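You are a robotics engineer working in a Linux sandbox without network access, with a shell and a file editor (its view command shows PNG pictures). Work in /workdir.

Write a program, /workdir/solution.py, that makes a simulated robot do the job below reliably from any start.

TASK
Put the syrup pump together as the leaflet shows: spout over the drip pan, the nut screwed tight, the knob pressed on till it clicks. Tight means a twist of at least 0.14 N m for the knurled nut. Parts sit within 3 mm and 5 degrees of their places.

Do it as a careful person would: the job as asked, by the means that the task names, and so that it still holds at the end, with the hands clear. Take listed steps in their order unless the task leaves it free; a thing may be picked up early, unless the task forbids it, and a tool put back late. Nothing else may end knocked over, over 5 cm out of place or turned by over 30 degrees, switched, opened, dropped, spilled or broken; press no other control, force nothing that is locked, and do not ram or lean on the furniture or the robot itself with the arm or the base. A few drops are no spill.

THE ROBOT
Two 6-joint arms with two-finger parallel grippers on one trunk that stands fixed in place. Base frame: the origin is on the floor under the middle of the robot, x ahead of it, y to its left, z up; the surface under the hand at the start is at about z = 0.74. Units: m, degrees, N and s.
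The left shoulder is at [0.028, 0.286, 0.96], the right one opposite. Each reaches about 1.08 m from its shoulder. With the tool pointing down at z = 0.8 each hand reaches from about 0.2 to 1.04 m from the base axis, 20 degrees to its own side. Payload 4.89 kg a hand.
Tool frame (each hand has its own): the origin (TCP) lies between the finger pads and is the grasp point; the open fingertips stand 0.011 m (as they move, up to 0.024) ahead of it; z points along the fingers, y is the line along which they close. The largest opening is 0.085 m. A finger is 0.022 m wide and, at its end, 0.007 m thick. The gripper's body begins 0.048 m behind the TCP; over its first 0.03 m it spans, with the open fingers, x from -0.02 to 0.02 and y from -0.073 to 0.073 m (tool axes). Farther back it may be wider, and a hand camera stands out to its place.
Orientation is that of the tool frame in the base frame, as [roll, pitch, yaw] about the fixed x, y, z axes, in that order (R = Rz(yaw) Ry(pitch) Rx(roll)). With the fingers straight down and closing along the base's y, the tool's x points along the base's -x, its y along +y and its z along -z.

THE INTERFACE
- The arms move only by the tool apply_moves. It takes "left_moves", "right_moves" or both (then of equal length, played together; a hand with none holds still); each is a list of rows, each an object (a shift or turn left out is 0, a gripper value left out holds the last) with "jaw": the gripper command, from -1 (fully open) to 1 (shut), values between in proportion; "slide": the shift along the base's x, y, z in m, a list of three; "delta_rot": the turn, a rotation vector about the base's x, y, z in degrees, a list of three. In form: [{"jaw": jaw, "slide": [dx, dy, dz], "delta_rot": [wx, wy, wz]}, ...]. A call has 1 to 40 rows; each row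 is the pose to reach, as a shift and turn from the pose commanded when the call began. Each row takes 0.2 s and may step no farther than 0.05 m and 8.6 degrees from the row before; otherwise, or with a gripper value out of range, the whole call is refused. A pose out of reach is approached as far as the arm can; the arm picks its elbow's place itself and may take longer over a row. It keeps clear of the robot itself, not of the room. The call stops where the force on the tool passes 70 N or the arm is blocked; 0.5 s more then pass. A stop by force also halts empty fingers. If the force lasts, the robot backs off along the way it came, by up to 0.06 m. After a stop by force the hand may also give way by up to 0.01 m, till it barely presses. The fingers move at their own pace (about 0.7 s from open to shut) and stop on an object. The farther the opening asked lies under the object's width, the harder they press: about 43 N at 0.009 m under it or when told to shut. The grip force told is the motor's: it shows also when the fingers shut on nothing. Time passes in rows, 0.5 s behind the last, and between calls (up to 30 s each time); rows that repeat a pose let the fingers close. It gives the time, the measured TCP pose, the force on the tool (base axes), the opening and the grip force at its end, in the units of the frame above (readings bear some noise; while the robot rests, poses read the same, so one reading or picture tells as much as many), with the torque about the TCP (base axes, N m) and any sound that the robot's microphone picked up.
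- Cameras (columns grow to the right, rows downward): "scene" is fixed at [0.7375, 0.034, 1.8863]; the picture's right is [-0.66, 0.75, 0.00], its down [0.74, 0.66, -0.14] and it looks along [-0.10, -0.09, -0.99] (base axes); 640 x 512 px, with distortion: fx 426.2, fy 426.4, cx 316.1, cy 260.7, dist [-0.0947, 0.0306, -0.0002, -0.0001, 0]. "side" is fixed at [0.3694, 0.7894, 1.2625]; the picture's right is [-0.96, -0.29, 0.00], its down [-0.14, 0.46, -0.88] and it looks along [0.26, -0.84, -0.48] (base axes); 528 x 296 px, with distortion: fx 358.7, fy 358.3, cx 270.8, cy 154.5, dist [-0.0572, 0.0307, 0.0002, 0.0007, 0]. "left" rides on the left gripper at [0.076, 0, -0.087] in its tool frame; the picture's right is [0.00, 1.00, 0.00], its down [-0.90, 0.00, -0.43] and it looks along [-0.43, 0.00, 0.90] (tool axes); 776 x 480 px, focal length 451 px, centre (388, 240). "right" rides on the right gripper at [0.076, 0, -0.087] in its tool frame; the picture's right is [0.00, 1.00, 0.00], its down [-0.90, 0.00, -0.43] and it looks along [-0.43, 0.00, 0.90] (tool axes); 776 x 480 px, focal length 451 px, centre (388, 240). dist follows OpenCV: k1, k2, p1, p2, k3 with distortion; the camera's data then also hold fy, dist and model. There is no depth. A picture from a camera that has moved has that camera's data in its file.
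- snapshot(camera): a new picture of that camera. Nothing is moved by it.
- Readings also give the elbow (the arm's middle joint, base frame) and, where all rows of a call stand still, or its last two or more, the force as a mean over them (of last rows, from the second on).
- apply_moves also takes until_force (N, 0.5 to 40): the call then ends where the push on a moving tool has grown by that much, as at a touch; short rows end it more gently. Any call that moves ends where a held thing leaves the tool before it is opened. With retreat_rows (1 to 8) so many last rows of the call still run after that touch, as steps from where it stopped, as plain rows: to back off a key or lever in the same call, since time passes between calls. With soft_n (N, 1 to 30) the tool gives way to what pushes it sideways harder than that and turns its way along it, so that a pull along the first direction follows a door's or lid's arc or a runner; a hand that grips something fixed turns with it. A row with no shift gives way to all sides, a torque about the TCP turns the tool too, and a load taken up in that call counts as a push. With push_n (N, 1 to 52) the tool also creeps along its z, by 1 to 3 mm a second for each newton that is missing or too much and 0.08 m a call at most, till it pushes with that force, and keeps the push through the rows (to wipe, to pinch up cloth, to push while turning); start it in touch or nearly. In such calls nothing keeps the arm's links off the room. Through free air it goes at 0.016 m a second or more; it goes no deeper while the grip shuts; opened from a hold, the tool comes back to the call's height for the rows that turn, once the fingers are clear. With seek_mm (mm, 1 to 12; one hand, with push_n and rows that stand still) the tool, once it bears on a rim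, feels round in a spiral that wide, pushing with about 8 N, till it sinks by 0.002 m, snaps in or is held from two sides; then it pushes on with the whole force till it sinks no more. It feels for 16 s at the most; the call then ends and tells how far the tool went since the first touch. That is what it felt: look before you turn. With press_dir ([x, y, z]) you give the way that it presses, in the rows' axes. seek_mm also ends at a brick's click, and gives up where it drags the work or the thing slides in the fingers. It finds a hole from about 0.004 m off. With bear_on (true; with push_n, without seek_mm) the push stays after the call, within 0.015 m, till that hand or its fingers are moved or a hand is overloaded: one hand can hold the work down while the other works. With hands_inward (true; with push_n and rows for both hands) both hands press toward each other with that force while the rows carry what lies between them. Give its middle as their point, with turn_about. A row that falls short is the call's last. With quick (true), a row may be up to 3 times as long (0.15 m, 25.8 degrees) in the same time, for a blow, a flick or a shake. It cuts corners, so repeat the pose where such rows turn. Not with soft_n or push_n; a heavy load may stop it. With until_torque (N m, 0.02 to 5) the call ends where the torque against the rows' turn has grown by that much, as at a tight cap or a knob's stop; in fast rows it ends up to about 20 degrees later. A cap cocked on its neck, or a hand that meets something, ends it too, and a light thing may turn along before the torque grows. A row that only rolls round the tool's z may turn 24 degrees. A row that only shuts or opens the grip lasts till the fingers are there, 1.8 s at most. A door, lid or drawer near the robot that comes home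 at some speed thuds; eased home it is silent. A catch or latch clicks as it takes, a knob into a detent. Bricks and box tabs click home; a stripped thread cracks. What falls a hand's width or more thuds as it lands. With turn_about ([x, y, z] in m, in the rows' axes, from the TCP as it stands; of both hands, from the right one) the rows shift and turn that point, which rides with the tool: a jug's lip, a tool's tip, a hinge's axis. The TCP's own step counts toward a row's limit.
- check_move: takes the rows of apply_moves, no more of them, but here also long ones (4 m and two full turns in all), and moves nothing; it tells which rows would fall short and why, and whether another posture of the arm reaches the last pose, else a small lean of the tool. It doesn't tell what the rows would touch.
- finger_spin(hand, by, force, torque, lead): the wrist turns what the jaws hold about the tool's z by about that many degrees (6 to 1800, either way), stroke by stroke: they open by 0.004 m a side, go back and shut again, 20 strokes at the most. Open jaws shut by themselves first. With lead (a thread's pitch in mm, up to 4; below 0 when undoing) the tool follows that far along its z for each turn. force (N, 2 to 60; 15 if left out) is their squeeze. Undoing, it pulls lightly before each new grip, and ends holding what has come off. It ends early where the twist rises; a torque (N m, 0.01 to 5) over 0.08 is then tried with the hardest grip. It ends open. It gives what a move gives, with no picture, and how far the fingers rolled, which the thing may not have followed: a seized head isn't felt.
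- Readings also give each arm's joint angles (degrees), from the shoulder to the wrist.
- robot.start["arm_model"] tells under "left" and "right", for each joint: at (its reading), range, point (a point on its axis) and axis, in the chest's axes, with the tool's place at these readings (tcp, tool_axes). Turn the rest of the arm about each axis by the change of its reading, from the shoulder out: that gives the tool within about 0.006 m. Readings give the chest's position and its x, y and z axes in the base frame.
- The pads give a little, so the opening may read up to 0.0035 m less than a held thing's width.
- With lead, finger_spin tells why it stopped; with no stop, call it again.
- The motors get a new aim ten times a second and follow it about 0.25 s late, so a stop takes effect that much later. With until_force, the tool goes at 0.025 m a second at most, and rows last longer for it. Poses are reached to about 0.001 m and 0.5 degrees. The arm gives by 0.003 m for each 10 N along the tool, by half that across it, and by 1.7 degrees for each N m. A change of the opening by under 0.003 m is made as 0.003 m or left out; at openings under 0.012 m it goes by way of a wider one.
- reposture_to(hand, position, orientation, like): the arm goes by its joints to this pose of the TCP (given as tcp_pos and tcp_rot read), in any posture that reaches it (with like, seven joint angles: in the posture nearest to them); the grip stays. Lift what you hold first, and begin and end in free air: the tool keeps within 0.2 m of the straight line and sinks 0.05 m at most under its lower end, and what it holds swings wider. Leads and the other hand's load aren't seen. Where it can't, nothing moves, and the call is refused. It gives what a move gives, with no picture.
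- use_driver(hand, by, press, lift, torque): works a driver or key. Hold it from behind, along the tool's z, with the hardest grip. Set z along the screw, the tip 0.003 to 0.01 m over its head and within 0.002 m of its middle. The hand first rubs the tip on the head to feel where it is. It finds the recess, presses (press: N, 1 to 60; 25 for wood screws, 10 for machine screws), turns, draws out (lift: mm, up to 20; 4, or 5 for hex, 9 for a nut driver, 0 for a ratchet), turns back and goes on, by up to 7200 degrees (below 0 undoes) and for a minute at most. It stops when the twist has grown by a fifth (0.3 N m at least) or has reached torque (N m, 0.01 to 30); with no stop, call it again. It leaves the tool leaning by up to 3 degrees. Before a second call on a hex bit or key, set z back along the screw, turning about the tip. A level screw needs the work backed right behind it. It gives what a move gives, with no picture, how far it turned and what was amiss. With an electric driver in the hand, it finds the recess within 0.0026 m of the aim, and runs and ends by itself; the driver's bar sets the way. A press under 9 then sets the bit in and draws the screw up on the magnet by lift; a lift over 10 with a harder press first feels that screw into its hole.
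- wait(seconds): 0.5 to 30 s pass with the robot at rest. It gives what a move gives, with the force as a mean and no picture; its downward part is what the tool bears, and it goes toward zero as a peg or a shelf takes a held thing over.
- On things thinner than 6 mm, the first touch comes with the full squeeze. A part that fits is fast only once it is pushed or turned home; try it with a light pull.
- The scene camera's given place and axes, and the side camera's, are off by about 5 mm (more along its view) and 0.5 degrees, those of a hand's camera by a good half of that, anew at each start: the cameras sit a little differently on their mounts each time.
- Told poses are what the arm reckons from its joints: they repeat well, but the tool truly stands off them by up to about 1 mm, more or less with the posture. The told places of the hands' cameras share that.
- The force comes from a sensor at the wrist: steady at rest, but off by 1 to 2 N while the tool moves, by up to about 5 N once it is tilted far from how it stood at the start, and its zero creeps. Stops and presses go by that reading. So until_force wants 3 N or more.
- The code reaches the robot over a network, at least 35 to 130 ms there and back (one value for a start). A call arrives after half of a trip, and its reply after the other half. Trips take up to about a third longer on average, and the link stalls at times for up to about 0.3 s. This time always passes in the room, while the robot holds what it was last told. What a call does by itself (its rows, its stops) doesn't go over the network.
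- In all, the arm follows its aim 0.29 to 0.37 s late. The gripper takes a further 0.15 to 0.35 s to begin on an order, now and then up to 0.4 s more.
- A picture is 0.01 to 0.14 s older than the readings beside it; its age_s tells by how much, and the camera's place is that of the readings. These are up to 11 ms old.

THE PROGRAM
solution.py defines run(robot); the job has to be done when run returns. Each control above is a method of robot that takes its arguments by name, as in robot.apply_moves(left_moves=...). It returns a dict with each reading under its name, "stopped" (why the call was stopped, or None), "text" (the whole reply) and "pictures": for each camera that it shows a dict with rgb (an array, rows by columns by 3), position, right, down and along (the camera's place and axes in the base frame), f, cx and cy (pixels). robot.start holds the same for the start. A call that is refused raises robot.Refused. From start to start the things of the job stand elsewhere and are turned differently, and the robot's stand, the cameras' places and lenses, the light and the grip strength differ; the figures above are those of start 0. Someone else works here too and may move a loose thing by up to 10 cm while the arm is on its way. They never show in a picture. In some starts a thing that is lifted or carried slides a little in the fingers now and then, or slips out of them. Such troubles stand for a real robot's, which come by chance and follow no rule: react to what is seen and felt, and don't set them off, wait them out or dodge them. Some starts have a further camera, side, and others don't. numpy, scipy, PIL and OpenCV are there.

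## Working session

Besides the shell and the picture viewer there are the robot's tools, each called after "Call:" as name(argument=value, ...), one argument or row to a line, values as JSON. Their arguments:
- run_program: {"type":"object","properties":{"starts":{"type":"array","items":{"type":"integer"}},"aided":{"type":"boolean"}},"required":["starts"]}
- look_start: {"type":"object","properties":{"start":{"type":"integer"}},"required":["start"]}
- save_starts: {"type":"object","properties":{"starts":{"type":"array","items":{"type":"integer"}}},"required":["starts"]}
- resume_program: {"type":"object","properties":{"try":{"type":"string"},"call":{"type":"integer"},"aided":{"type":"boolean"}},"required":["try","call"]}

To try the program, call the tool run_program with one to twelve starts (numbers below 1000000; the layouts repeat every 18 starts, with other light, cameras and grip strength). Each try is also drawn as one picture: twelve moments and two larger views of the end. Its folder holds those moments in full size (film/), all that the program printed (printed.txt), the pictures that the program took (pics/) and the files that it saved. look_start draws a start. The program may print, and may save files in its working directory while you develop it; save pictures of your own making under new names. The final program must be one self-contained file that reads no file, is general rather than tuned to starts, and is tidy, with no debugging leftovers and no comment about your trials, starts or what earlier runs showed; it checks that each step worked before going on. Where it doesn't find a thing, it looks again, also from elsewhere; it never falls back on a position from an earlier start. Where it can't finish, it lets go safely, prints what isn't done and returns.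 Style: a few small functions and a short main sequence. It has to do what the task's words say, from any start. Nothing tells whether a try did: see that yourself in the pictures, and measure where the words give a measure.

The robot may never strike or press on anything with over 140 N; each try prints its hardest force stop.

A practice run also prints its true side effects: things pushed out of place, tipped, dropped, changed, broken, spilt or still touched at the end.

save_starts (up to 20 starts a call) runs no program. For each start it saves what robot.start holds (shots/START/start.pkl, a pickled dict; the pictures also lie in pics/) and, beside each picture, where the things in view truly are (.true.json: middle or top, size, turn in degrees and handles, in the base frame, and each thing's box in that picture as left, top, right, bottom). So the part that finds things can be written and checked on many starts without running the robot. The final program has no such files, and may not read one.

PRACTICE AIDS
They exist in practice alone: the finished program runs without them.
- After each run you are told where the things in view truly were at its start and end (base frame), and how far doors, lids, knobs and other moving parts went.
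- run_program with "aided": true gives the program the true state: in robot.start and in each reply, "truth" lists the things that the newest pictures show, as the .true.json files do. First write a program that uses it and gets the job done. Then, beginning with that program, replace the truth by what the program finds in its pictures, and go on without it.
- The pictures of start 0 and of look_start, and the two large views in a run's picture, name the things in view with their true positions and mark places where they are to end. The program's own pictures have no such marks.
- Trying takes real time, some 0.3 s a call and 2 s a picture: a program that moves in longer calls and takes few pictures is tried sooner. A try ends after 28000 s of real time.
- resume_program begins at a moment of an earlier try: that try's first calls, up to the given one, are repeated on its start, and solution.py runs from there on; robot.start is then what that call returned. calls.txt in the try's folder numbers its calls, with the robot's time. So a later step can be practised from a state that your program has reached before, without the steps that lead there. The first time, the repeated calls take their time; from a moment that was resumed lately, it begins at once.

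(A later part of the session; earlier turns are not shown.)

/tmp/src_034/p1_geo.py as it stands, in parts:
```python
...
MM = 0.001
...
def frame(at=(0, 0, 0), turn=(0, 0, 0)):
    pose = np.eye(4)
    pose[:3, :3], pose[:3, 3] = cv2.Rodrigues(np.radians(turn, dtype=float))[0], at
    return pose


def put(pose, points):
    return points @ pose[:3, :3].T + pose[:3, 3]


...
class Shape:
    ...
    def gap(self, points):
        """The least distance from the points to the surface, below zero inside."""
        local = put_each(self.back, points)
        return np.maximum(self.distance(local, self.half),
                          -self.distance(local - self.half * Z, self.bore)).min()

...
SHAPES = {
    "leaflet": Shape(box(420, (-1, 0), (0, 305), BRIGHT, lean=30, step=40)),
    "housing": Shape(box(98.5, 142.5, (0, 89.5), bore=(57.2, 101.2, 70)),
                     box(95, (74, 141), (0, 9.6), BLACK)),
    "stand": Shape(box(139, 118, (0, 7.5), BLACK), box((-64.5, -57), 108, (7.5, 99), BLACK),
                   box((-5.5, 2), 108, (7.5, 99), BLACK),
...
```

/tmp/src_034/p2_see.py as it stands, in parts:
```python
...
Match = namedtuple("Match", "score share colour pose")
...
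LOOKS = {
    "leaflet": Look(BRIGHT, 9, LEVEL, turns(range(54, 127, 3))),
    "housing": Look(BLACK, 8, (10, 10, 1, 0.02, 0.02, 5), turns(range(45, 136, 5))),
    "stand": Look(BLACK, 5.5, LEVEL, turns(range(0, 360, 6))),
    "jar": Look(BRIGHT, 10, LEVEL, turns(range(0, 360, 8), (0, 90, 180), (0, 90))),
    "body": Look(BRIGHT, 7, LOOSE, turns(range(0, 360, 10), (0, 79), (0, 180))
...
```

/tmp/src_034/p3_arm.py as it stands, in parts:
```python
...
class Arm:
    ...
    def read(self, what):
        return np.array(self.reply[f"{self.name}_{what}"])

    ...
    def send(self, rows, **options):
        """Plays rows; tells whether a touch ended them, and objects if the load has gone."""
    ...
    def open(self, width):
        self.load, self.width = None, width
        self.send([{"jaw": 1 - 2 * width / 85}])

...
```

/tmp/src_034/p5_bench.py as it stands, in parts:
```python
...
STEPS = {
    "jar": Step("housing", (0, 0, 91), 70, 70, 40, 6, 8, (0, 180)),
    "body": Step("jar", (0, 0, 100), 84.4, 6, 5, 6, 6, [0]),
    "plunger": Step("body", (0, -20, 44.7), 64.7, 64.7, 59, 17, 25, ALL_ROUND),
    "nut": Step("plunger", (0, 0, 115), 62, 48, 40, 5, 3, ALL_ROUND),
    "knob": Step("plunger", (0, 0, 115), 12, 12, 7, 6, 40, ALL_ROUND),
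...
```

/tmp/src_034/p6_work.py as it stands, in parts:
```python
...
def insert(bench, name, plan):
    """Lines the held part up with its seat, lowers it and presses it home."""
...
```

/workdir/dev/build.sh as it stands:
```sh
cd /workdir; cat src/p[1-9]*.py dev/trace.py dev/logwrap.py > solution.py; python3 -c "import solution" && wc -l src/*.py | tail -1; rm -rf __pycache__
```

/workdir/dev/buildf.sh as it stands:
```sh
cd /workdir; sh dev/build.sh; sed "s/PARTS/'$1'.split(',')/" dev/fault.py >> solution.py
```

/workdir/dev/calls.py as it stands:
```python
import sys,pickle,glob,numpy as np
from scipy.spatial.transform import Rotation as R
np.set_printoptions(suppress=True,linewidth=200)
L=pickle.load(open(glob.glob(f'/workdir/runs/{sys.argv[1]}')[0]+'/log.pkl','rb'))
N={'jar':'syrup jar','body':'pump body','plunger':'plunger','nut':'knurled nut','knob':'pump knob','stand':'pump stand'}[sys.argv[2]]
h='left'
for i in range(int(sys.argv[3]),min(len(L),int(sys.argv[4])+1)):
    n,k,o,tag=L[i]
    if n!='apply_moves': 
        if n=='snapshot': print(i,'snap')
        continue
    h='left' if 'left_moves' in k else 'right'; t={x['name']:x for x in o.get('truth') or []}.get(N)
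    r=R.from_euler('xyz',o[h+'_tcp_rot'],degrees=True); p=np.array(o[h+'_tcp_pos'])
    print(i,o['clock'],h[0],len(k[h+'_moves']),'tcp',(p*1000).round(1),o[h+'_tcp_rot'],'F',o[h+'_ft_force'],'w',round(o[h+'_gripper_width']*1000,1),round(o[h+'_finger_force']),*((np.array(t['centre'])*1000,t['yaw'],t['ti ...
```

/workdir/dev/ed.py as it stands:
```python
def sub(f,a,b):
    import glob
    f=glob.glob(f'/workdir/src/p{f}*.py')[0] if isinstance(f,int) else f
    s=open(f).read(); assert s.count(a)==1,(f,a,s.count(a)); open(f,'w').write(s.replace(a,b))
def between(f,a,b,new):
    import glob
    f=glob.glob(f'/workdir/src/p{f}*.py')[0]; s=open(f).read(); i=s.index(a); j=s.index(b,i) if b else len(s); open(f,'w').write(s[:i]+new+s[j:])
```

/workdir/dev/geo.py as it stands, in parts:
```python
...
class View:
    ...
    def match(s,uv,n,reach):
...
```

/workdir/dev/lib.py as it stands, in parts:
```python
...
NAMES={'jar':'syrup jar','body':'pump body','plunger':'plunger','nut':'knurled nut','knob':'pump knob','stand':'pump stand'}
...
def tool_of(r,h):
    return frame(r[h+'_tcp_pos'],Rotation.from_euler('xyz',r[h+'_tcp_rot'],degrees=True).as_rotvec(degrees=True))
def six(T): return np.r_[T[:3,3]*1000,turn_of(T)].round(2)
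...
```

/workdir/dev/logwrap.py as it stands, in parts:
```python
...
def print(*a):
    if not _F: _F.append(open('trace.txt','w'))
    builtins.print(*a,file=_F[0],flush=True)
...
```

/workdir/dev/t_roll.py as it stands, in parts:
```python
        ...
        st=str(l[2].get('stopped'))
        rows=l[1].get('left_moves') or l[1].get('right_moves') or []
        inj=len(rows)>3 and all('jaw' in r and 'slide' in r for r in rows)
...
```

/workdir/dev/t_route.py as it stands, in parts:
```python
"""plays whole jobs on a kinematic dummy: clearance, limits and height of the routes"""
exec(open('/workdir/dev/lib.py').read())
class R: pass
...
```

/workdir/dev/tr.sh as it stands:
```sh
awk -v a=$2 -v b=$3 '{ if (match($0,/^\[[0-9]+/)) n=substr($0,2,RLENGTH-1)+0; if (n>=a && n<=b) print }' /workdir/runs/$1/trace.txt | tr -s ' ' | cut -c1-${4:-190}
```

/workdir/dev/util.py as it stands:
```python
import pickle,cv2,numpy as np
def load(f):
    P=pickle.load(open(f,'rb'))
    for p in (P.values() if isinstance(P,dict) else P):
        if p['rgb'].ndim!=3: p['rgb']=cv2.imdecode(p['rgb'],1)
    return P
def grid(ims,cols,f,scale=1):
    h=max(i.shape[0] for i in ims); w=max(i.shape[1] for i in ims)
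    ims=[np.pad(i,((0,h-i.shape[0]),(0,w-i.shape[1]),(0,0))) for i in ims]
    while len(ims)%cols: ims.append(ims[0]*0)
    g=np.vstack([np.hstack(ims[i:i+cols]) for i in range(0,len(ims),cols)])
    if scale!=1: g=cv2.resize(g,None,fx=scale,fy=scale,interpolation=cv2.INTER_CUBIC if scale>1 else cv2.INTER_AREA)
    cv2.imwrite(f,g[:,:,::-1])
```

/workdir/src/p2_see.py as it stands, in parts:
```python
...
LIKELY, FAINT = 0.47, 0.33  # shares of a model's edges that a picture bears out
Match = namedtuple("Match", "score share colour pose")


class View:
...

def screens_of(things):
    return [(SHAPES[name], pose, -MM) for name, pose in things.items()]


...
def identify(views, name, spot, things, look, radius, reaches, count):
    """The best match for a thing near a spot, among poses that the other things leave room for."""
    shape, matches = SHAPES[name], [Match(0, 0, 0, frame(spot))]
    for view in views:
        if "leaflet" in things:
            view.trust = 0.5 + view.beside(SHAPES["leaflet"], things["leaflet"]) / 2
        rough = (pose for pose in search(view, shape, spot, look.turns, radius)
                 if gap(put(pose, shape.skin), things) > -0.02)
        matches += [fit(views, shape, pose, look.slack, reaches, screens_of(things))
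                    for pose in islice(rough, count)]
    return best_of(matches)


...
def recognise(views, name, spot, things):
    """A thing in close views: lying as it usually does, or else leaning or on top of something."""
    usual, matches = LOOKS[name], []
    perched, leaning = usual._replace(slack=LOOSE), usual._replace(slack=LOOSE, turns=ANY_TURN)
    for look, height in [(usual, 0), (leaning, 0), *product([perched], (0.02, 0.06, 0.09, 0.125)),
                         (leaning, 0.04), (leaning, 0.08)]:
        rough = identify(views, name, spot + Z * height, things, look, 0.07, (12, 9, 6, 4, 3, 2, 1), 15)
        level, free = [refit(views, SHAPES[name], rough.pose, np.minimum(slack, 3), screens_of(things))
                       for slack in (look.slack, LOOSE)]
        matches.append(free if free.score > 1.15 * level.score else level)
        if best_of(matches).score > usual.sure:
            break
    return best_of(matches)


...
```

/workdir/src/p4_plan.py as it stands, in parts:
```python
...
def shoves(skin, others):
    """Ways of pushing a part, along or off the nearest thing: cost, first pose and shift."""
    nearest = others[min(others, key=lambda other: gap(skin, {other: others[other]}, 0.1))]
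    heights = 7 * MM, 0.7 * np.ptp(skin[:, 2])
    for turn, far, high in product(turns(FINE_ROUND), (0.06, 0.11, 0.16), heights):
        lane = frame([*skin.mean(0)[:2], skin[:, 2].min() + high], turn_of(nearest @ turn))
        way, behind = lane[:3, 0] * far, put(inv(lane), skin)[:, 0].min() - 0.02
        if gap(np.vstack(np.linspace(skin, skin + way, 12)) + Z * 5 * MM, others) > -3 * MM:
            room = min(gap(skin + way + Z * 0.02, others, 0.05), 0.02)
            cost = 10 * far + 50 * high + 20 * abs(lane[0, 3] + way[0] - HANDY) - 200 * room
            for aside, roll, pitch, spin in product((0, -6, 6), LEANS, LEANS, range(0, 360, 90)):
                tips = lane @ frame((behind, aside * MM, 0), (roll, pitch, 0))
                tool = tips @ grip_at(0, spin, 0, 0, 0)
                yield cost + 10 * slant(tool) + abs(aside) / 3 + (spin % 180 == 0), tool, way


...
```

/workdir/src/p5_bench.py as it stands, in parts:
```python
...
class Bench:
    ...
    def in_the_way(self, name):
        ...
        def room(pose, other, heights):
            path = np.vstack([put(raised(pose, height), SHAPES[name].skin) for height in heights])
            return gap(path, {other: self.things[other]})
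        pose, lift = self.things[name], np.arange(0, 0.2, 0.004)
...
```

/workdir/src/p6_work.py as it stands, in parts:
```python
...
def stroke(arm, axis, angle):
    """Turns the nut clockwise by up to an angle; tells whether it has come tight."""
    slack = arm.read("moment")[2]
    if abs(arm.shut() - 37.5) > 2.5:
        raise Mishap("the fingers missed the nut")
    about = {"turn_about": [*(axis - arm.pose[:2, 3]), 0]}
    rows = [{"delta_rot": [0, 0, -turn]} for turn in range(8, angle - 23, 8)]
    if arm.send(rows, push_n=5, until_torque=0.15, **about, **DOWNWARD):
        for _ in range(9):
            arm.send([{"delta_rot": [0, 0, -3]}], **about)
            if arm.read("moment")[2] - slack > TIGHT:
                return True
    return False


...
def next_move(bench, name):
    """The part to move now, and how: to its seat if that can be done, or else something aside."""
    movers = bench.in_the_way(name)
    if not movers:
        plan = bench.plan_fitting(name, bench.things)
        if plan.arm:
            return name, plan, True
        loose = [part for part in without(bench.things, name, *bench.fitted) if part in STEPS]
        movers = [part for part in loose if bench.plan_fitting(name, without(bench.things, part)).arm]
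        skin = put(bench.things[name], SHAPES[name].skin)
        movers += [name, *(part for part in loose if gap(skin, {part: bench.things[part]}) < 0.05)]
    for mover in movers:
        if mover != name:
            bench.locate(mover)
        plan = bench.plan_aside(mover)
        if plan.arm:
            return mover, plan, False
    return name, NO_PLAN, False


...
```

View /workdir/runs/034_start153/film.png

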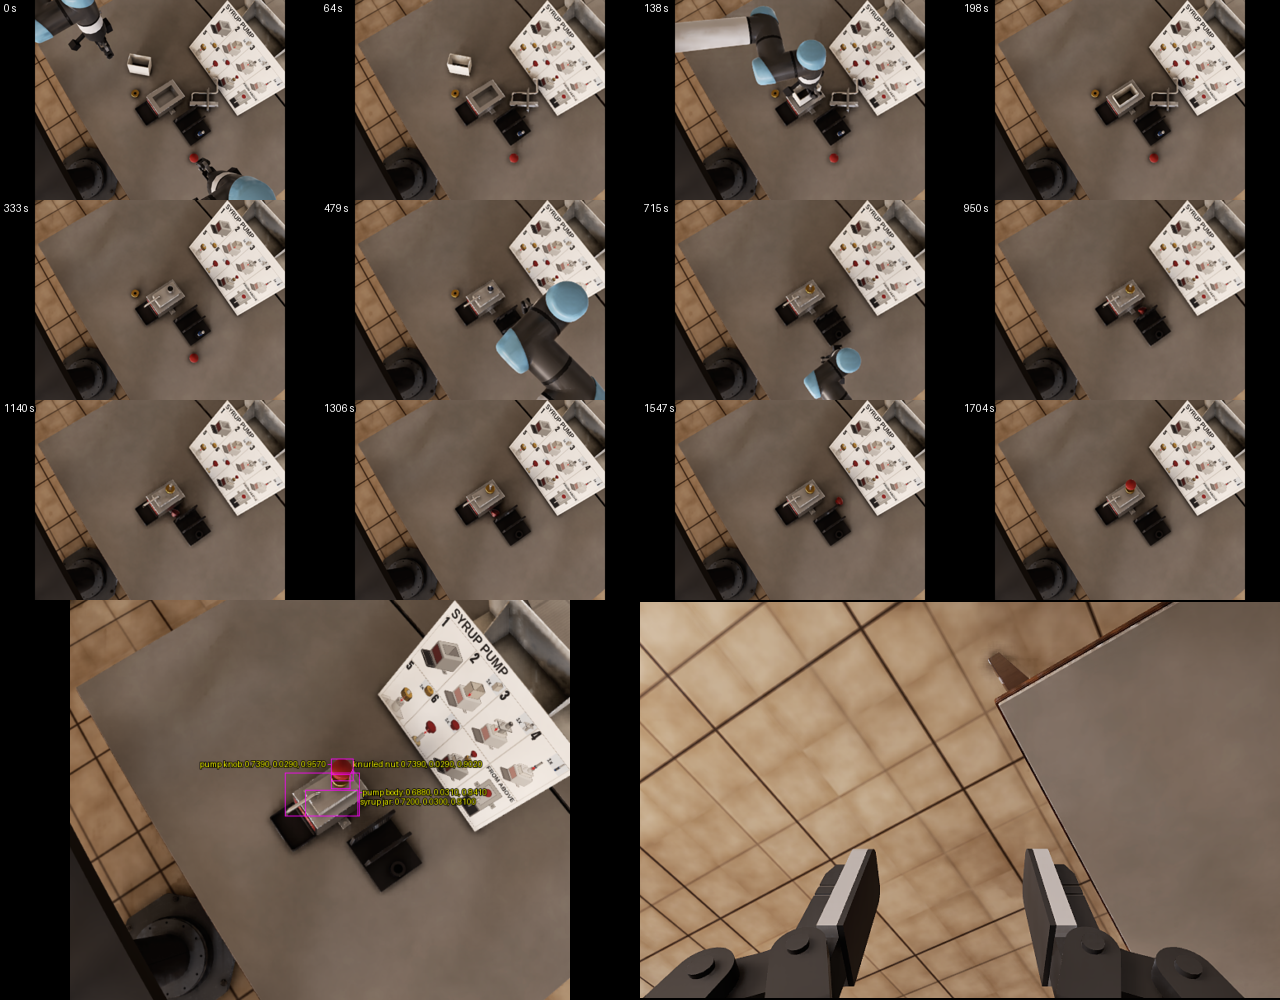

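```bash
cd /workdir && sed -n 26,60p dev/lib.py; cat dev/trace.py
```

```text
def six(T): return np.r_[T[:3,3]*1000,turn_of(T)].round(2)
def logged(runs,name,pick=lambda tag,nv:True):
    """(run, call, tag, views, pose, guess, share, truth) of logged fits"""
    for run in sorted(sum([glob.glob('/workdir/runs/'+r) for r in runs],[])):
        if not os.path.exists(run+'/fits.pkl'): continue
        L=pickle.load(open(run+'/log.pkl','rb')); F=pickle.load(open(run+'/fits.pkl','rb'))
        for (n,calls),sc,sh,T,poses,g in F:
            if n==name and pick(L[calls[-1]][3],len(calls)):
                V=[]
                for c,p in zip(calls,poses):
                    (h,pic),=L[c][2]['pictures'].items(); v=View(dict(pic,rgb=cv2.imdecode(pic['rgb'],1))); v.pose=p
                    r=L[c-1][2]; v.tool=tool_of(r,h); v.screens.append((hand_shape(round(r[h+'_gripper_width']*1000),False),v.tool,.0015)); V.append(v)
                tr={t['name']:t for t in L[calls[-1]][2].get('truth') or []}.get(NAMES.get(n))
                yield os.path.basename(run),calls[-1],L[calls[-1]][3],V,T,g,sh,tr
def views(d,n):
    L=loadlog(d); S=snaps(L); M={h:mount_error(View(L[0][2]['pictures'][h]),tool_of(L[0][2],h)) for h in('left','right')}; V=[]
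    for i,t,h,p in S:
        if t==n: w=View(p,M[h]); w.screens.append((hand_shape(85,False),tool_of(L[i-1][2],h),.0015)); V.append(w)
    return V
OLD=[os.path.basename(d) for d in sorted(glob.glob('/workdir/runs/01[23]_*'))]
from multiprocessing import Pool


# ---- dev tracing
FITS=[]; TR={}
_N={'jar':'syrup jar','body':'pump body','plunger':'plunger','nut':'knurled nut','knob':'pump knob','stand':'pump stand'}
def _tl(T): return np.degrees(np.arccos(np.clip(T[2,2],-1,1)))
def _d(n,T):
    t=TR.get(_N.get(n)); c=put(T,SHAPES[n].middle)
    return f"{n} {np.round(c*1000,1)} yaw {np.degrees(np.arctan2(T[1,0],T[0,0])):.1f} tilt {_tl(T):.1f}"+(f" ERR {np.round((c-t['centre'])*1000,1)} yaw {t['yaw']} tilt {t['tilt']}" if t else '')
def _p(*a): print(f"[{len(LOG)-1} {BOT.last['clock']:.0f}s]",*a)
def _wrap(owner,name,before=None,after=None):
    f=owner[name] if isinstance(owner,dict) else getattr(owner,name)
    def g(*a,**k):
        old=TAG[0]; TAG[0]=name+' '+' '.join(x for x in a if isinstance(x,str))
        if before: before(*a)
        try: r=f(*a,**k)
        finally: TAG[0]=old
        if after: after(r,*a)
        return r
    if isinstance(owner,dict): owner[name]=g
    else: setattr(owner,name,g)
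_vi=View.__init__
def _vinit(s,*a,**k): _vi(s,*a,**k); s.call=len(LOG)-1
View.__init__=_vinit
def _name(shape): return next(n for n in SHAPES if SHAPES[n] is shape)
def _refit(m,views,shape,guess,*a):
    n=_name(shape); key=(n,[v.call for v in views]); rec=(key,m.score,m.share,m.pose,[v.pose for v in views],guess)
    if FITS and FITS[-1][0]==key and len(views)<3:
        if m.score>FITS[-1][1]: FITS[-1]=rec
    else: FITS.append(rec)
_shown=[0]
def _show(tag):
    def f(r,*a):
        for key,sc,sh,T,_,g in FITS[_shown[0]:]: _p(' ',tag,f'{sc:.1f} sh {sh:.2f} moved {norm((T-g)[:3,3])*1000:.1f}mm {norm(turn_of(inv(g)@T)):.1f}d',_d(key[0],T))
        _shown[0]=len(FITS)
        if isinstance(r,float) and tag=='inspect': _p(tag,a[1:],'->',round(r,1))
    return f
G=globals()
_wrap(G,'refit',after=_refit)
for _n in('locate','inspect','sight'): _wrap(Bench,_n,after=_show(_n))
_wrap(Arm,'check_load',before=lambda *a:_show('pre')(None),after=_show('load'))
def _plan(r,b,name):
    m,p,s=r
    if not p.arm: return _p('PLAN SHOVE',m)
    t=b.things[m]@p.grip
    _p('PLAN',m,'seat' if s else 'ASIDE',f'{p.cost:.1f}',p.arm.name,p.width,(put(p.grip,Z*(fingertip(p.width)-11)*MM)*1000).round(),f'lean {180-_tl(t):.0f} {180-_tl(p.goal@p.grip):.0f}')
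_wrap(G,'next_move',after=_plan)
def _st(a): return f"tcp {np.round(a.pose[:3,3]*1000,1)} F {a.read('ft_force')} M {a.read('moment')} w {a.read('gripper_width')}"
_n0=[0]
def _pb(a,fl,m): _n0[:]=len(LOG),a.pose
def _pa(r,a,fl,m):
    pk=max((l[2][a.name+'_ft_force'] for l in LOG[_n0[0]:]),key=lambda f:f[2])
    _p(f'  press {m}N steps {len(LOG)-_n0[0]} over floor {(_n0[1]-fl)[2,3]*1000:.1f} -> {(a.pose-fl)[2,3]*1000:.1f} side {((a.pose-_n0[1])[:2,3]*1000).round(1)} peak {pk} end {a.wrench.round(2)}')
_wrap(Arm,'press',before=_pb,after=_pa)
_wrap(G,'insert')
_wrap(G,'lower',after=lambda r,b,a,seat,st:_p('  lower',r,((a.held-seat)[:3,3]*1000).round(1)))
_wrap(G,'stroke',after=lambda r,a,*k:_p('  stroke',r,_st(a),(TR.get('knurled nut') or {}).get('centre')))
np.set_printoptions(suppress=True)
```

```bash
cd /workdir && cat > dev/t_phantom.py <<'E'
exec(open('/workdir/dev/lib.py').read())
rows=[]
for run in sorted(glob.glob('/workdir/runs/02[4-8]_*')+glob.glob('/workdir/runs/03*')):
    if not os.path.exists(run+'/fits.pkl'): continue
    L=pickle.load(open(run+'/log.pkl','rb')); F=pickle.load(open(run+'/fits.pkl','rb')); H=None
    for (n,calls),sc,sh,T,poses,g in F:
        if n=='housing' and H is None: H=T
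        if n in STEPS and L[calls[-1]][3].strip()=='locate '+n and sc>.7*LOOKS[n].sure:
            tr=None
            for c in range(calls[-1],-1,-1):
                tr={t['name']:t for t in L[c][2].get('truth') or []}.get(NAMES.get(n))
                if tr: break
            e=norm(put(T,SHAPES[n].middle)-tr['centre']); gp=gap(put(T,SHAPES[n].skin),{'housing':H})
            rows.append((n,e>.025,round(gp*1000,1),round(sc,1),os.path.basename(run),calls[-1]))
for n in STEPS:
    print(n,'true',len([r for r in rows if r[0]==n and not r[1]]),sorted(float(r[2]) for r in rows if r[0]==n and not r[1])[:12])
    print(n,'false',sorted((float(r[2]),float(r[3])) for r in rows if r[0]==n and r[1]))
E
python3 dev/t_phantom.py
```

```text
jar true 317 [-1.0, -0.8, -0.7, -0.1, 1.8, 1.9, 2.4, 2.6, 2.7, 2.9, 8.2, 11.1]
jar false []
body true 154 [-1.4, -1.3, -0.5, -0.3, -0.3, -0.0, 0.8, 1.0, 1.9, 2.2, 2.4, 2.6]
body false [(-11.6, 6.4), (-11.5, 5.3)]
plunger true 158 [1.4, 13.2, 18.4, 21.7, 25.6, 28.4, 38.2, 40.0, 40.2, 43.4, 43.7, 43.8]
plunger false [(85.2, 4.3), (86.4, 4.4)]
nut true 155 [4.5, 20.2, 33.4, 34.1, 35.5, 39.2, 41.7, 42.1, 42.1, 42.1, 42.3, 42.3]
nut false [(42.7, 8.3), (47.8, 9.0), (118.1, 8.5), (1000.0, 7.8), (1000.0, 9.0), (1000.0, 9.2), (1000.0, 9.2)]
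knob true 139 [2.6, 3.4, 5.0, 5.9, 18.2, 31.0, 31.4, 31.8, 32.0, 32.9, 33.1, 53.3]
knob false [(-11.3, 4.6), (-10.9, 5.5), (-10.7, 4.8), (-10.5, 5.5), (-10.4, 5.0), (-10.3, 4.4), (-10.3, 4.5), (-10.3, 4.8), (-10.3, 4.8), (-10.3, 4.9), (-10.3, 4.9), (-10.3, 5.1), (-10.3, 5.3), (-10.3, 6.0), (-10.2, 4.4), (-10.2, 4.7), (-10.2, 4.7), (-10.2, 5.0), (-10.1, 4.7), (-10.1, 4.9), (-10.0, 4.4), (-9.7, 4.6), (-9.7, 4.8), (-9.7, 5.0), (-7.3, 4.3), (-4.1, 7.4), (-1.6, 5.8)]
```

```bash
cd /workdir && echo "for r in rows:
    if r[1] and r[2]>-8: print(r)" >> dev/t_phantom.py; python3 dev/t_phantom.py | tail -13
```

```text
knob false [(-11.3, 4.6), (-10.9, 5.5), (-10.7, 4.8), (-10.5, 5.5), (-10.4, 5.0), (-10.3, 4.4), (-10.3, 4.5), (-10.3, 4.8), (-10.3, 4.8), (-10.3, 4.9), (-10.3, 4.9), (-10.3, 5.1), (-10.3, 5.3), (-10.3, 6.0), (-10.2, 4.4), (-10.2, 4.7), (-10.2, 4.7), (-10.2, 5.0), (-10.1, 4.7), (-10.1, 4.9), (-10.0, 4.4), (-9.7, 4.6), (-9.7, 4.8), (-9.7, 5.0), (-7.3, 4.3), (-4.1, 7.4), (-1.6, 5.8)]
('nut', np.True_, np.float64(42.7), np.float64(8.3), '028_start81', 363)
('plunger', np.True_, np.float64(86.4), np.float64(4.4), '028_start85', 306)
('plunger', np.True_, np.float64(85.2), np.float64(4.3), '028_start85', 360)
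('knob', np.True_, np.float64(-1.6), np.float64(5.8), '028_start89', 885)
('nut', np.True_, 1000, np.float64(9.2), '030_start113', 280)
('nut', np.True_, 1000, np.float64(9.2), '030_start113', 337)
('nut', np.True_, 1000, np.float64(7.8), '031_start117', 254)
('nut', np.True_, np.float64(118.1), np.float64(8.5), '033_start138', 379)
('nut', np.True_, 1000, np.float64(9.0), '033_start144', 427)
('knob', np.True_, np.float64(-4.1), np.float64(7.4), '033_start144', 600)
('knob', np.True_, np.float64(-7.3), np.float64(4.3), '034_start153', 361)
('nut', np.True_, np.float64(47.8), np.float64(9.0), '034_start155', 323)
```

```bash
cd /workdir && sh dev/tr.sh 034_start155 285 400 | cut -c1-190 | grep -v "housing\|leaflet" | head -50; sh dev/tr.sh 030_start113 270 360 | cut -c1-190 | grep -v "housing\|leaflet" | head -40
```

```text
[289 611s] locate 8.2 sh 0.74 moved 0.6mm 1.4d nut [723.9 69.2 748.4] yaw -0.0 tilt 1.5 ERR [ 0.9 2.2 -0.6] yaw 0.0 tilt 0
[289 611s] PLAN nut seat 1.4 left 37 [ 0. 0. 14.] lean 0 0
[295 625s] sight 7.1 sh 0.71 moved 2.8mm 0.1d plunger [ 688.7 -120.8 897.3] yaw 90.0 tilt 0.4 ERR [ 0.7 0.2 -0.7] yaw 9.0 tilt 1
[303 644s] pre 5.4 sh 0.73 moved 1.6mm 0.0d nut [722.9 68.1 748.7] yaw 0.0 tilt 0.0 ERR [ -0.1 1.1 -50.3] yaw 0.0 tilt 0
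[305 645s] load 5.2 sh 0.74 moved 1.7mm 0.2d nut [723.2 67.1 797.5] yaw -0.0 tilt 0.2 ERR [ 0.2 0.1 -1.5] yaw 0.0 tilt 0
[306 insert nut] STOPPED: stopped in row 7 (left hand): the held thing left the tool; the commanded pose is now the measured one
Looking whether it fell into its seat: the nut left the fingers
[313 657s] inspect -0.1 sh 0.31 moved 5.4mm 0.1d nut [ 684.5 -120.1 898.6] yaw 90.0 tilt 0.1 ERR [ -38.5 -187.1 99.6] yaw 0.0 tilt 0
[313 657s] inspect ('nut',) -> inf
[323 684s] locate 9.0 sh 0.89 moved 0.3mm 0.7d nut [629. -4.9 748.1] yaw -180.0 tilt 179.3 ERR [-94. -71.9 -50.9] yaw 0.0 tilt 0
[323 684s] PLAN nut ASIDE 7.3 left 37 [-1. 2. 0.] lean 30 60
[331 710s] pre 7.0 sh 0.85 moved 1.0mm 0.1d nut [628.4 -5.7 748.1] yaw -180.0 tilt 179.9 ERR [ 0.4 0.3 -50.9] yaw -93.0 tilt 180
[333 711s] load 6.1 sh 0.85 moved 1.1mm 0.2d nut [627.6 -6.4 797.9] yaw -179.9 tilt 179.6 ERR [-0.4 -0.4 -1.1] yaw -93.0 tilt 180
[334 ] STOPPED: stopped in row 20 (left hand): the held thing left the tool; the commanded pose is now the measured one
Trying again: the nut left the fingers
[344 735s] locate 7.6 sh 0.75 moved 0.3mm 1.8d nut [633.5 77.7 748.9] yaw -0.0 tilt 1.8 ERR [ 0.5 2.7 -0.1] yaw 167.0 tilt 0
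[344 735s] PLAN nut seat 1.4 left 37 [ 0. 0. 14.] lean 0 0
[350 746s] sight 7.8 sh 0.76 moved 0.2mm 0.1d plunger [ 688.8 -120.7 897.3] yaw 90.0 tilt 0.4 ERR [ 0.8 0.3 -0.7] yaw 9.0 tilt 1
[359 767s] pre 5.4 sh 0.73 moved 2.4mm 0.0d nut [632.6 75.3 748.6] yaw 0.0 tilt 0.0 ERR [ 0.6 -0.7 -50.4] yaw 167.0 tilt 0
[361 768s] load 5.2 sh 0.75 moved 1.2mm 0.0d nut [632.4 76. 798.1] yaw -0.0 tilt 0.1 ERR [ 0.4 -0. -0.9] yaw 167.0 tilt 0
[365 779s] load 4.6 sh 0.69 moved 6.8mm 0.3d nut [ 687.9 -121.3 977.1] yaw 179.9 tilt 0.4 ERR [0.9 0.7 0.1] yaw -15.0 tilt 0
[372 786s] load 5.0 sh 0.72 moved 0.4mm 0.2d nut [ 688.7 -120.3 953.3] yaw 179.9 tilt 0.2 ERR [ 0.7 0.7 -0.7] yaw -15.0 tilt 0
[379 793s] press 5N steps 7 over floor 10.5 -> -1.3 side [-0.4 -0.4] peak [0.1, 0.1, -0.2] end [ 0.2 0.1 0.1 -0.01 0.03 0.01]
[380 797s] lower True [ 0. 0.7 11.5]
[387 804s] press 3N steps 7 over floor 14.5 -> 14.5 side [-0.2 -0.2] peak [0.5, 0.4, 3.0] end [ 0.2 0. 3.4 0.03 -0.17 0.02]
[395 814s] inspect 8.0 sh 0.76 moved 3.0mm 0.1d nut [ 689.7 -120. 909.3] yaw 90.0 tilt 0.1 ERR [ 0.7 1. -1.7] yaw -15.0 tilt 0
[395 814s] inspect 4.9 sh 0.75 moved 1.4mm 0.0d plunger [ 688.9 -119.4 896.7] yaw 89.9 tilt 0.4 ERR [ 0.9 1.6 -1.3] yaw 9.0 tilt 1
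[395 814s] inspect ('nut',) -> 8.1
[272 578s] inspect 0.1 sh 0.32 moved 5.0mm 0.1d nut [787.1 -23.4 899.8] yaw 89.8 tilt 0.1 ERR [ 29.1 -234.4 100.8] yaw -10.0 tilt 0
[272 578s] inspect ('nut',) -> inf
[280 598s] locate 9.2 sh 0.85 moved 0.3mm 0.0d nut [830.3 330.5 748. ] yaw -180.0 tilt 180.0 ERR [ 72.3 119.5 -51. ] yaw -10.0 tilt 0
[280 598s] PLAN nut ASIDE 7.8 left 37 [ 4. 6. -3.] lean 45 45
[288 623s] pre 6.3 sh 0.79 moved 0.8mm 0.0d nut [830.9 330. 748.2] yaw -180.0 tilt 180.0 ERR [ -0.1 0. -49.8] yaw -48.0 tilt 180
[290 624s] load 4.7 sh 0.73 moved 0.5mm 0.8d nut [830.6 329.4 797.5] yaw -179.7 tilt 179.0 ERR [-0.4 -0.6 -0.5] yaw -48.0 tilt 180
[291 ] STOPPED: stopped in row 14 (left hand): the held thing left the tool; the commanded pose is now the measured one
Trying again: the nut left the fingers
[300 643s] locate 7.9 sh 0.72 moved 0.3mm 1.4d nut [599.2 292.4 749. ] yaw -0.0 tilt 1.4 ERR [-0.8 0.4 0. ] yaw -148.0 tilt 0
[300 643s] PLAN nut seat 1.4 left 37 [ 0. 0. 14.] lean 0 0
[307 658s] sight 7.1 sh 0.72 moved 0.7mm 0.0d plunger [790.6 -19.5 897.1] yaw 89.8 tilt 0.2 ERR [ 0.6 0.5 -0.9] yaw -157.0 tilt 0
[315 676s] pre 5.4 sh 0.71 moved 0.2mm 0.0d nut [599.2 292.1 748.9] yaw 0.0 tilt 0.0 ERR [ -0.8 0.1 -49.1] yaw -148.0 tilt 0
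[317 677s] load 5.0 sh 0.73 moved 1.3mm 0.4d nut [600.3 292.7 797.6] yaw 0.3 tilt 0.4 ERR [ 0.3 0.7 -0.4] yaw -148.0 tilt 0
[318 insert nut] STOPPED: stopped in row 20 (left hand): the held thing left the tool; the commanded pose is now the measured one
[318 insert nut] HEARD: thud
Looking whether it fell into its seat: the nut left the fingers
[327 699s] inspect -0.6 sh 0.27 moved 4.2mm 0.0d nut [787.9 -17. 903. ] yaw 89.8 tilt 0.0 ERR [ 187.9 -309. 105. ] yaw -148.0 tilt 0
[327 699s] inspect ('nut',) -> inf
[337 724s] locate 9.2 sh 0.86 moved 0.1mm 0.6d nut [899. 303.4 748.7] yaw -180.0 tilt 179.4 ERR [299. 11.4 -49.3] yaw -148.0 tilt 0
[337 724s] PLAN nut ASIDE 7.2 left 37 [ 2. -1. 0.] lean 30 60
[345 751s] pre 6.8 sh 0.80 moved 0.2mm 0.1d nut [898.9 303.5 748.7] yaw 180.0 tilt 179.9 ERR [ -1.1 0.5 -50.3] yaw -143.0 tilt 180
[347 752s] load 6.0 sh 0.80 moved 0.8mm 0.1d nut [899.5 303.7 798.1] yaw -179.9 tilt 179.7 ERR [-0.5 0.7 -0.9] yaw -143.0 tilt 180
[360 780s] locate 7.7 sh 0.73 moved 0.1mm 0.8d nut [546.2 307.1 758.4] yaw 18.5 tilt 90.0 ERR [-0.8 0.1 -0.6] yaw 120.0 tilt 90
[360 780s] PLAN nut seat 3.4 left 37 [0. 0. 5.] lean 45 45
```

```bash
cd /workdir && python3 - <<'E'
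import sys; sys.path.insert(0,'dev')
from ed import *
sub(2,'''def screens_of(things):''','''def only(things, name):
    return {name: things[name]} if name in things else {}


def screens_of(things):''')
sub(2,'''    usual, matches = LOOKS[name], []
''','''    usual, matches = LOOKS[name], [NO_MATCH]
''')
sub(2,'''        matches.append(free if free.score > 1.15 * level.score else level)
''','''        match = free if free.score > 1.15 * level.score else level
        if gap(put(match.pose, SHAPES[name].skin), only(things, "housing")) > -4 * MM:
            matches.append(match)
''')
sub(2,'[Match(0, 0, 0, frame(spot))]','[NO_MATCH._replace(pose=frame(spot))]')
sub(2,'''Match = namedtuple("Match", "score share colour pose")
''','''Match = namedtuple("Match", "score share colour pose")
NO_MATCH = Match(0, 0, 0, None)
''')
sub(4,'{other: others[other]}','only(others, other)')
sub(5,'{other: self.things[other]}','only(self.things, other)')
sub(6,'{part: bench.things[part]}','only(bench.things, part)')
E
cat > dev/t_left.py <<'E'
exec(open('/workdir/dev/lib.py').read())
for run in sorted(glob.glob('/workdir/runs/'+sys.argv[1])):
    L=pickle.load(open(run+'/log.pkl','rb')); F=pickle.load(open(run+'/fits.pkl','rb'))
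    for i,l in enumerate(L):
        if 'left the tool' in str(l[2].get('stopped')):
            h='left' if 'left_moves' in l[1] else 'right'; T=tool_of(l[2],h); T0=tool_of(L[i-1][2] if h+'_tcp_pos' in L[i-1][2] else L[i-2][2],h)
            th={}
            for (n,calls),sc,sh,P,poses,g in F:
                if calls[-1]<i and sh>.5: th[n]=P; last=n
            G=inv(T0)@th.pop(last)
            print(os.path.basename(run),i,last,six(T0)[:3],'->',six(T)[:3],'F',l[2][h+'_ft_force'],'room',round(gap(put(T@G,SHAPES[last].skin),th,.2)*1000+200))
E
python3 dev/t_left.py '034*'
```

```text
034_start153 328 knob [ 673.4 -261.3  819.3] -> [753.4 -44.3 995.7] F [-0.5, 0.3, -1.0] room 56
034_start155 44 jar [631.5 366.9 887.9] -> [701.1 223.1 887.8] F [-0.4, -0.2, -0.1] room 244
034_start155 306 nut [722.2  67.9 815.4] -> [730.2  -9.8 830.6] F [0.2, -0.1, -0.5] room 39
034_start155 334 nut [632.4   1.9 817.7] -> [569.1 120.1 817.1] F [0.0, -1.3, 1.7] room 175
034_start159 268 nut [556.9 204.  766. ] -> [556.7 204.1 792.4] F [0.0, 0.4, -0.7] room 220
034_start160 47 jar [748.9 194.7 890.8] -> [724.6 -14.9 971. ] F [0.5, 0.3, -0.9] room 41
```

```bash
cd /workdir && sh dev/tr.sh 034_start159 366 460 | cut -c1-190 | grep -v "housing\|leaflet" | head -50; python3 dev/calls.py 034_start159 knob 386 398 | cut -c1-220
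```

```text
[366 796s] inspect 8.1 sh 0.81 moved 7.2mm 0.0d nut [787.9 -71.3 905.4] yaw 90.3 tilt 0.0 ERR [-1.1 -0.3 3.4] yaw -76.0 tilt 0
[366 796s] inspect 4.9 sh 0.76 moved 1.8mm 0.0d plunger [788.8 -70.6 897.9] yaw 90.3 tilt 0.2 ERR [-0.2 0.4 -0.1] yaw -23.0 tilt 0
[366 796s] inspect ('nut',) -> 3.0
[375 818s] locate 7.7 sh 0.74 moved 0.2mm 0.5d knob [ 837.6 -434.4 753. ] yaw -0.0 tilt 0.5 ERR [-0.4 -0.4 -1. ] yaw 113.0 tilt 0
[375 818s] locate 9.8 sh 0.65 moved 0.9mm 0.2d stand [ 805.2 -240.6 788.4] yaw -90.0 tilt 0.3 ERR [ 0.2 -0.6 -1.6] yaw -90.0 tilt 0
[375 818s] PLAN knob seat 0.3 right 39 [ 0. 0. 18.] lean 0 0
[382 834s] sight 5.4 sh 0.77 moved 0.8mm 0.0d plunger [789.6 -70.4 898.2] yaw 90.3 tilt 0.2 ERR [0.6 0.6 0.2] yaw -23.0 tilt 0
Trying again: the fingers missed the knob
[401 869s] locate 5.4 sh 0.68 moved 0.3mm 0.0d knob [ 837.7 -434.1 753.1] yaw 0.0 tilt 0.0 ERR [14.7 75.9 -0.9] yaw 115.0 tilt 0
[401 869s] locate 7.7 sh 0.75 moved 0.2mm 0.5d knob [ 822.4 -510. 753.2] yaw 0.0 tilt 0.5 ERR [-0.6 0. -0.8] yaw 115.0 tilt 0
[401 869s] PLAN knob seat 0.3 right 39 [ 0. 0. 18.] lean 0 0
[407 880s] sight 5.4 sh 0.77 moved 0.8mm 0.0d plunger [789. -70.2 897.6] yaw 90.3 tilt 0.1 ERR [ 0. 0.8 -0.4] yaw -23.0 tilt 0
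[415 897s] pre 5.3 sh 0.67 moved 0.1mm 0.0d knob [ 822.5 -510.1 753.3] yaw 0.0 tilt 0.0 ERR [ 0.5 0.9 -50.7] yaw 115.0 tilt 0
[417 898s] load 4.1 sh 0.63 moved 3.6mm 1.5d knob [ 820.9 -510.6 806. ] yaw 0.2 tilt 1.5 ERR [-1.1 0.4 2. ] yaw 115.0 tilt 0
[421 906s] load 3.9 sh 0.61 moved 0.1mm 0.2d knob [790.4 -70.5 988.6] yaw 0.1 tilt 0.2 ERR [-1.6 0.5 2.6] yaw 115.0 tilt 2
[428 912s] load 4.0 sh 0.62 moved 0.3mm 0.1d knob [789.2 -71. 972.7] yaw 0.6 tilt 0.3 ERR [-1.8 0. 1.7] yaw 115.0 tilt 2
[436 920s] press 6N steps 8 over floor 11.1 -> 9.8 side [-0.7 0.3] peak [-0.4, -0.5, 5.6] end [ 0. 0.1 2.5 -0.04 0.06 0.02]
[437 lower ] STOPPED: stopped in row 2 (right hand): it sank and bears again, or is held from two sides; the commanded pose is now t
[437 lower ] SEEK ['the right tool went since the first touch: [-0.0023, -0.0013, -0.0108]']
[438 927s] lower True [-3.4 -1.4 3.8]
[444 press ] HEARD: snap
[445 933s] press 40N steps 7 over floor 6.8 -> 5.2 side [0.5 0.7] peak [-1.9, -0.8, 21.6] end [-0.3 0.5 6.7 -0.17 0.06 -0.01]
[453 944s] inspect 7.8 sh 0.73 moved 1.0mm 0.0d knob [788.6 -71.2 956.6] yaw 90.3 tilt 0.0 ERR [-0.4 -0.2 -0.4] yaw 115.0 tilt 0
[453 944s] inspect 0.6 sh 0.44 moved 0.8mm 0.0d plunger [788.6 -70.9 897.6] yaw 90.3 tilt 0.1 ERR [-0.4 0.1 0.6] yaw -23.0 tilt 0
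[453 944s] inspect ('knob',) -> -0.0
The pump is put together.
calls 456 pictures 82 clock 952.6 cpu 249
387 snap
388 845.4 r 1 tcp [ 837.7 -433.7  819.5] [179.8, -0.2, -179.8] F [-0.3, -0.1, 0.2] w 50.0 0 [ 827. -489.  754.] 115.0 0 in [ 11. -55.  65.]  
389 848.7 r 13 tcp [ 837.5 -434.9  768.6] [-179.9, 0.1, -179.8] F [-0.2, -0.2, 0.2] w 50.0 0 [ 823. -510.  754.] 115.0 0 in [ 15. -75.  15.]  
390 850.4 r 1 tcp [ 837.5 -434.7  768.7] [-179.8, 0.1, -179.8] F [-0.1, -0.1, 0.0] w 0.0 33 [ 823. -510.  754.] 115.0 0 in [ 15. -75.  15.]  
391 851.9 r 1 tcp [ 837.6 -434.7  768.7] [-179.8, 0.1, -179.8] F [0.1, 0.0, 0.0] w 50.8 0 [ 823. -510.  754.] 115.0 0 in [ 15. -75.  15.]  
392 853.8 r 6 tcp [ 837.2 -434.2  828.6] [-179.8, 0.2, -179.8] F [-0.1, -0.5, -0.7] w 50.8 0 [ 823. -510.  754.] 115.0 0 in [ 15. -75.  75.]  
393 858.7 r 20 tcp [ 336.7 -667.5 1121.2] [-179.9, -0.1, 152.5] F [0.0, 0.1, -0.3] w 50.8 0 [ 823. -510.  754.] 115.0 0 in [-359.  365.  366.]  
394 859.8 r 2 tcp [ 300.7 -649.5 1121.3] [-179.9, -0.2, 149.9] F [0.4, -0.2, -0.3] w 50.8 0 [ 823. -510.  754.] 115.0 0 in [-383.  383.  365.]  
395 snap
396 865.0 r 15 tcp [ 741.7 -587.1  962.2] [179.7, 0.0, 179.9] F [-0.2, -0.1, -0.6] w 50.8 0 [ 823. -510.  754.] 115.0 0 in [-81.  76. 209.]  
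398 snap
```

```bash
cd /workdir && cat > dev/t_twist.py <<'E'
exec(open('/workdir/dev/lib.py').read())
for run in sorted(glob.glob('/workdir/runs/'+sys.argv[1])):
    if not os.path.exists(run+'/log.pkl'): continue
    L=pickle.load(open(run+'/log.pkl','rb')); o=[]
    for i,l in enumerate(L):
        if l[3].startswith('stroke') and l[0]=='apply_moves':
            h='left' if 'left_moves' in l[1] else 'right'; r=l[1][h+'_moves']
            if 'jaw' in r[0]: o.append('|')
            else: o.append(('S' if l[2]['stopped'] else '')+f"{l[2][h+'_moment'][2]:.2f}"[1 if 0<=l[2][h+'_moment'][2]<.995 else 0:])
    print(os.path.basename(run),' '.join(o))
E
python3 dev/t_twist.py '03[0124]*'
```

```text
030_start102 | .00 | -0.01 | .01 | S-0.23 .18 .20 .23 .22 .72
030_start103 | .04 | .04 | .03 | S-0.19 .12 .20 .21 .25 .25 .35
030_start104 | .04 | .03 | .04 | S-0.15 .18 .18 .21 .24 .25 .28
030_start105 | .02 | .00 | .00 | S-0.20 .05 .20 .21 .22 .28
030_start106 | .05 | .04 | .05 | S-0.16 .08 .26 .22 .25 .21 .20 .39
030_start107 | .03 | .03 | .02 | S-0.22 .16 .22 .24 .25 .28
030_start108 | .04 | .00 | .03 | S-0.22 .04 .22 .24 .23 .99
030_start109 | .03 | .03 | .04 | S-0.14 .13 .20 .22 .24 .25 .24 .64
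030_start110 | .04 | .03 | .03 | S-0.22 .08 .25 .24 .11 .26 .25 .65
030_start111 | .03 | .04 | .02 | S-0.19 .16 .22 .26 .24 .25 .63
030_start112 | .01 | .04 | .03 | S-0.21 .09 .23 .24 .25 .34
030_start113 | .01 | .00 | -0.02 | S-0.21 .05 .18 .20 .20 .22 .59
031_start114 | .01 | .02 | .02 | S-0.20 .18 .19 .22 .23 .23 .19 .04 .40
031_start115 | .01 | -0.01 | .01 | S-0.21 .15 .19 .21 .21 .23 .91
031_start116 | .03 | .03 | .04 | S-0.19 .19 .21 .25 .25 .36
031_start117 | .04 | .03 | .04 | S-0.19 .20 .17 .25 .25 .25 .49
031_start118 | .01 | .01 | .01 | S-0.21 .22 .25 .24 .26 1.07
031_start119 | .04 | .04 | .05 | S-0.16 .14 .19 .25 .24 .27 .31
031_start120 | .04 | .04 | .04 | S-0.10 .19 .26 .25 .67
031_start121 | .04 | .03 | .04 | S-0.21 .14 .22 .24 .35
031_start122 | .05 | .05 | .06 | S-0.17 .21 .24 .26 .27 .53
031_start123 | .03 | .03 | .03 | S-0.16 .19 .21 .26 .25 .26 .59
031_start124 | .09 | .06 | .05 | S-0.15 .19 .23 .26 .27 .27 .57
031_start125 | .02 | .05 | .03 | S-0.19 .20 .19 .24 .26 .44
032_start126 | .01 | .02 | .00 | S-0.23 .06 .21 .23 .23 .52
032_start127 | .04 | .04 | .04 | S-0.06 .12 .26 .27 .77
032_start128 | .05 | .04 | .02 | S-0.22 .10 .24 .25 .27 .45
032_start129 | .05 | .06 | .04 | S-0.22 .10 .28 .27 .30 1.09
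032_start130 | .01 | .01 | .01 | S-0.21 .09 .19 .23 .21 .22 .38
032_start131 | .08 | .08 | .07 | S-0.16 .08 .28 .28 .28 .34
032_start132 | .04 | .04 | .04 | S-0.08 .10 .20 .11 .29 .28 .42
032_start133 | .05 | .03 | .03 | S-0.15 .06 .17 .19 .22 .25 .24 .45
032_start134 | .04 | .06 | .04 | S-0.10 .21 .26 .23 .35
032_start135 | .01 | .04 | .02 | S-0.12 .14 .24 .23 .80
032_start136 | .01 | .01 | .00 | S-0.23 .06 .20 .22 .23 .23 .22 .08 .46
032_start137 | .03 | .04 | .03 | S-0.19 .15 .21 .24 .23 .60
034_start150 | .03 | .05 | .04 | S-0.18 .10 .22 .25 .27 .32
034_start151 | .06 | .06 | .07 | S-0.13 .10 .26 .28 .27 .98
034_start152 | .03 | .05 | .02 | S-0.23 .09 .25 .25 .91
034_start153 | .00 | .01 | .01 | S-0.23 .06 .21 .23 .22 .45
034_start154 | .03 | .03 | .03 | S-0.21 .07 .22 .23 .25 .45
034_start155 | .05 | .04 | .06 | S-0.17 .11 .26 .28 .26 .44
034_start156 | .04 | .04 | .05 | S-0.22 .08 .25 .26 .24 .61
034_start157 | .04 | .04 | .03 | S-0.19 .10 .24 .27 .26 .48
034_start158 | .03 | .03 | .03 | S-0.19 .21 .24 .25 .25 .26 .19 .10 .40
034_start159 | .05 | .04 | .02 | S-0.18 .13 .22 .25 .24 .24 .36
034_start160 | .06 | .06 | .06 | S-0.18 .11 .24 .27 .28 .44
034_start161 | .01 | .02 | .01 | S-0.21 .17 .20 .25 .23 .35
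```

```bash
cd /workdir && python3 - <<'E'
import sys; sys.path.insert(0,'dev')
from ed import *
sub(6,'''        for _ in range(9):
            arm.send([{"delta_rot": [0, 0, -3]}], **about)''','''        for _ in range(14):
            arm.send([{"delta_rot": [0, 0, -2]}], **about)''')
E
cat dev/fault.py; sh dev/buildf.sh jar,body,plunger,nut,knob
```

```text
# ---- dev fault injection: open the fingers once during the carry of some parts
DROP=PARTS; _rng=[]
_ft=Arm.follow
def _follow(s,poses,**o):
    if s.load and s.load.name in DROP and TAG[0].startswith('insert'):
        if not _rng: _rng.append(np.random.default_rng(int(s.robot.start['pictures']['scene']['rgb'].sum())))
        DROP.remove(s.load.name); now=s.pose
        d=np.array([norm((p-now)[:2,3]) for p in poses]); k=int(np.argmax(d>=_rng[0].uniform(0.1,1)*d[-1]))
        _ft(s,poses[:max(k-3,0)]); now=s.pose
        rows=[{"slide": (p - now)[:3, 3].tolist(), "delta_rot": turn_of(p @ inv(now)).tolist(),"jaw":1-2*(s.width+16)/85} for p in poses[max(k-3,0):k+1]]
        s.robot.apply_moves(**{s.name+'_moves':rows+rows[-1:]*3}); _p('PLAN DROPPED',s.load.name,(put(poses[k]@s.load.pose,SHAPES[s.load.name].middle)*1000).round())
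        s.shut(); poses=poses[k:]
    return _ft(s,poses,**o)
Arm.follow=_follow
for _n in list(STEPS)[list(STEPS).index(DROP[-1])+1:][:1]:
    def _stop(b,n,_n=_n):
        if n==_n: raise _Abort()
    _wrap(G,'advance',before=_stop)
 1352 total
```

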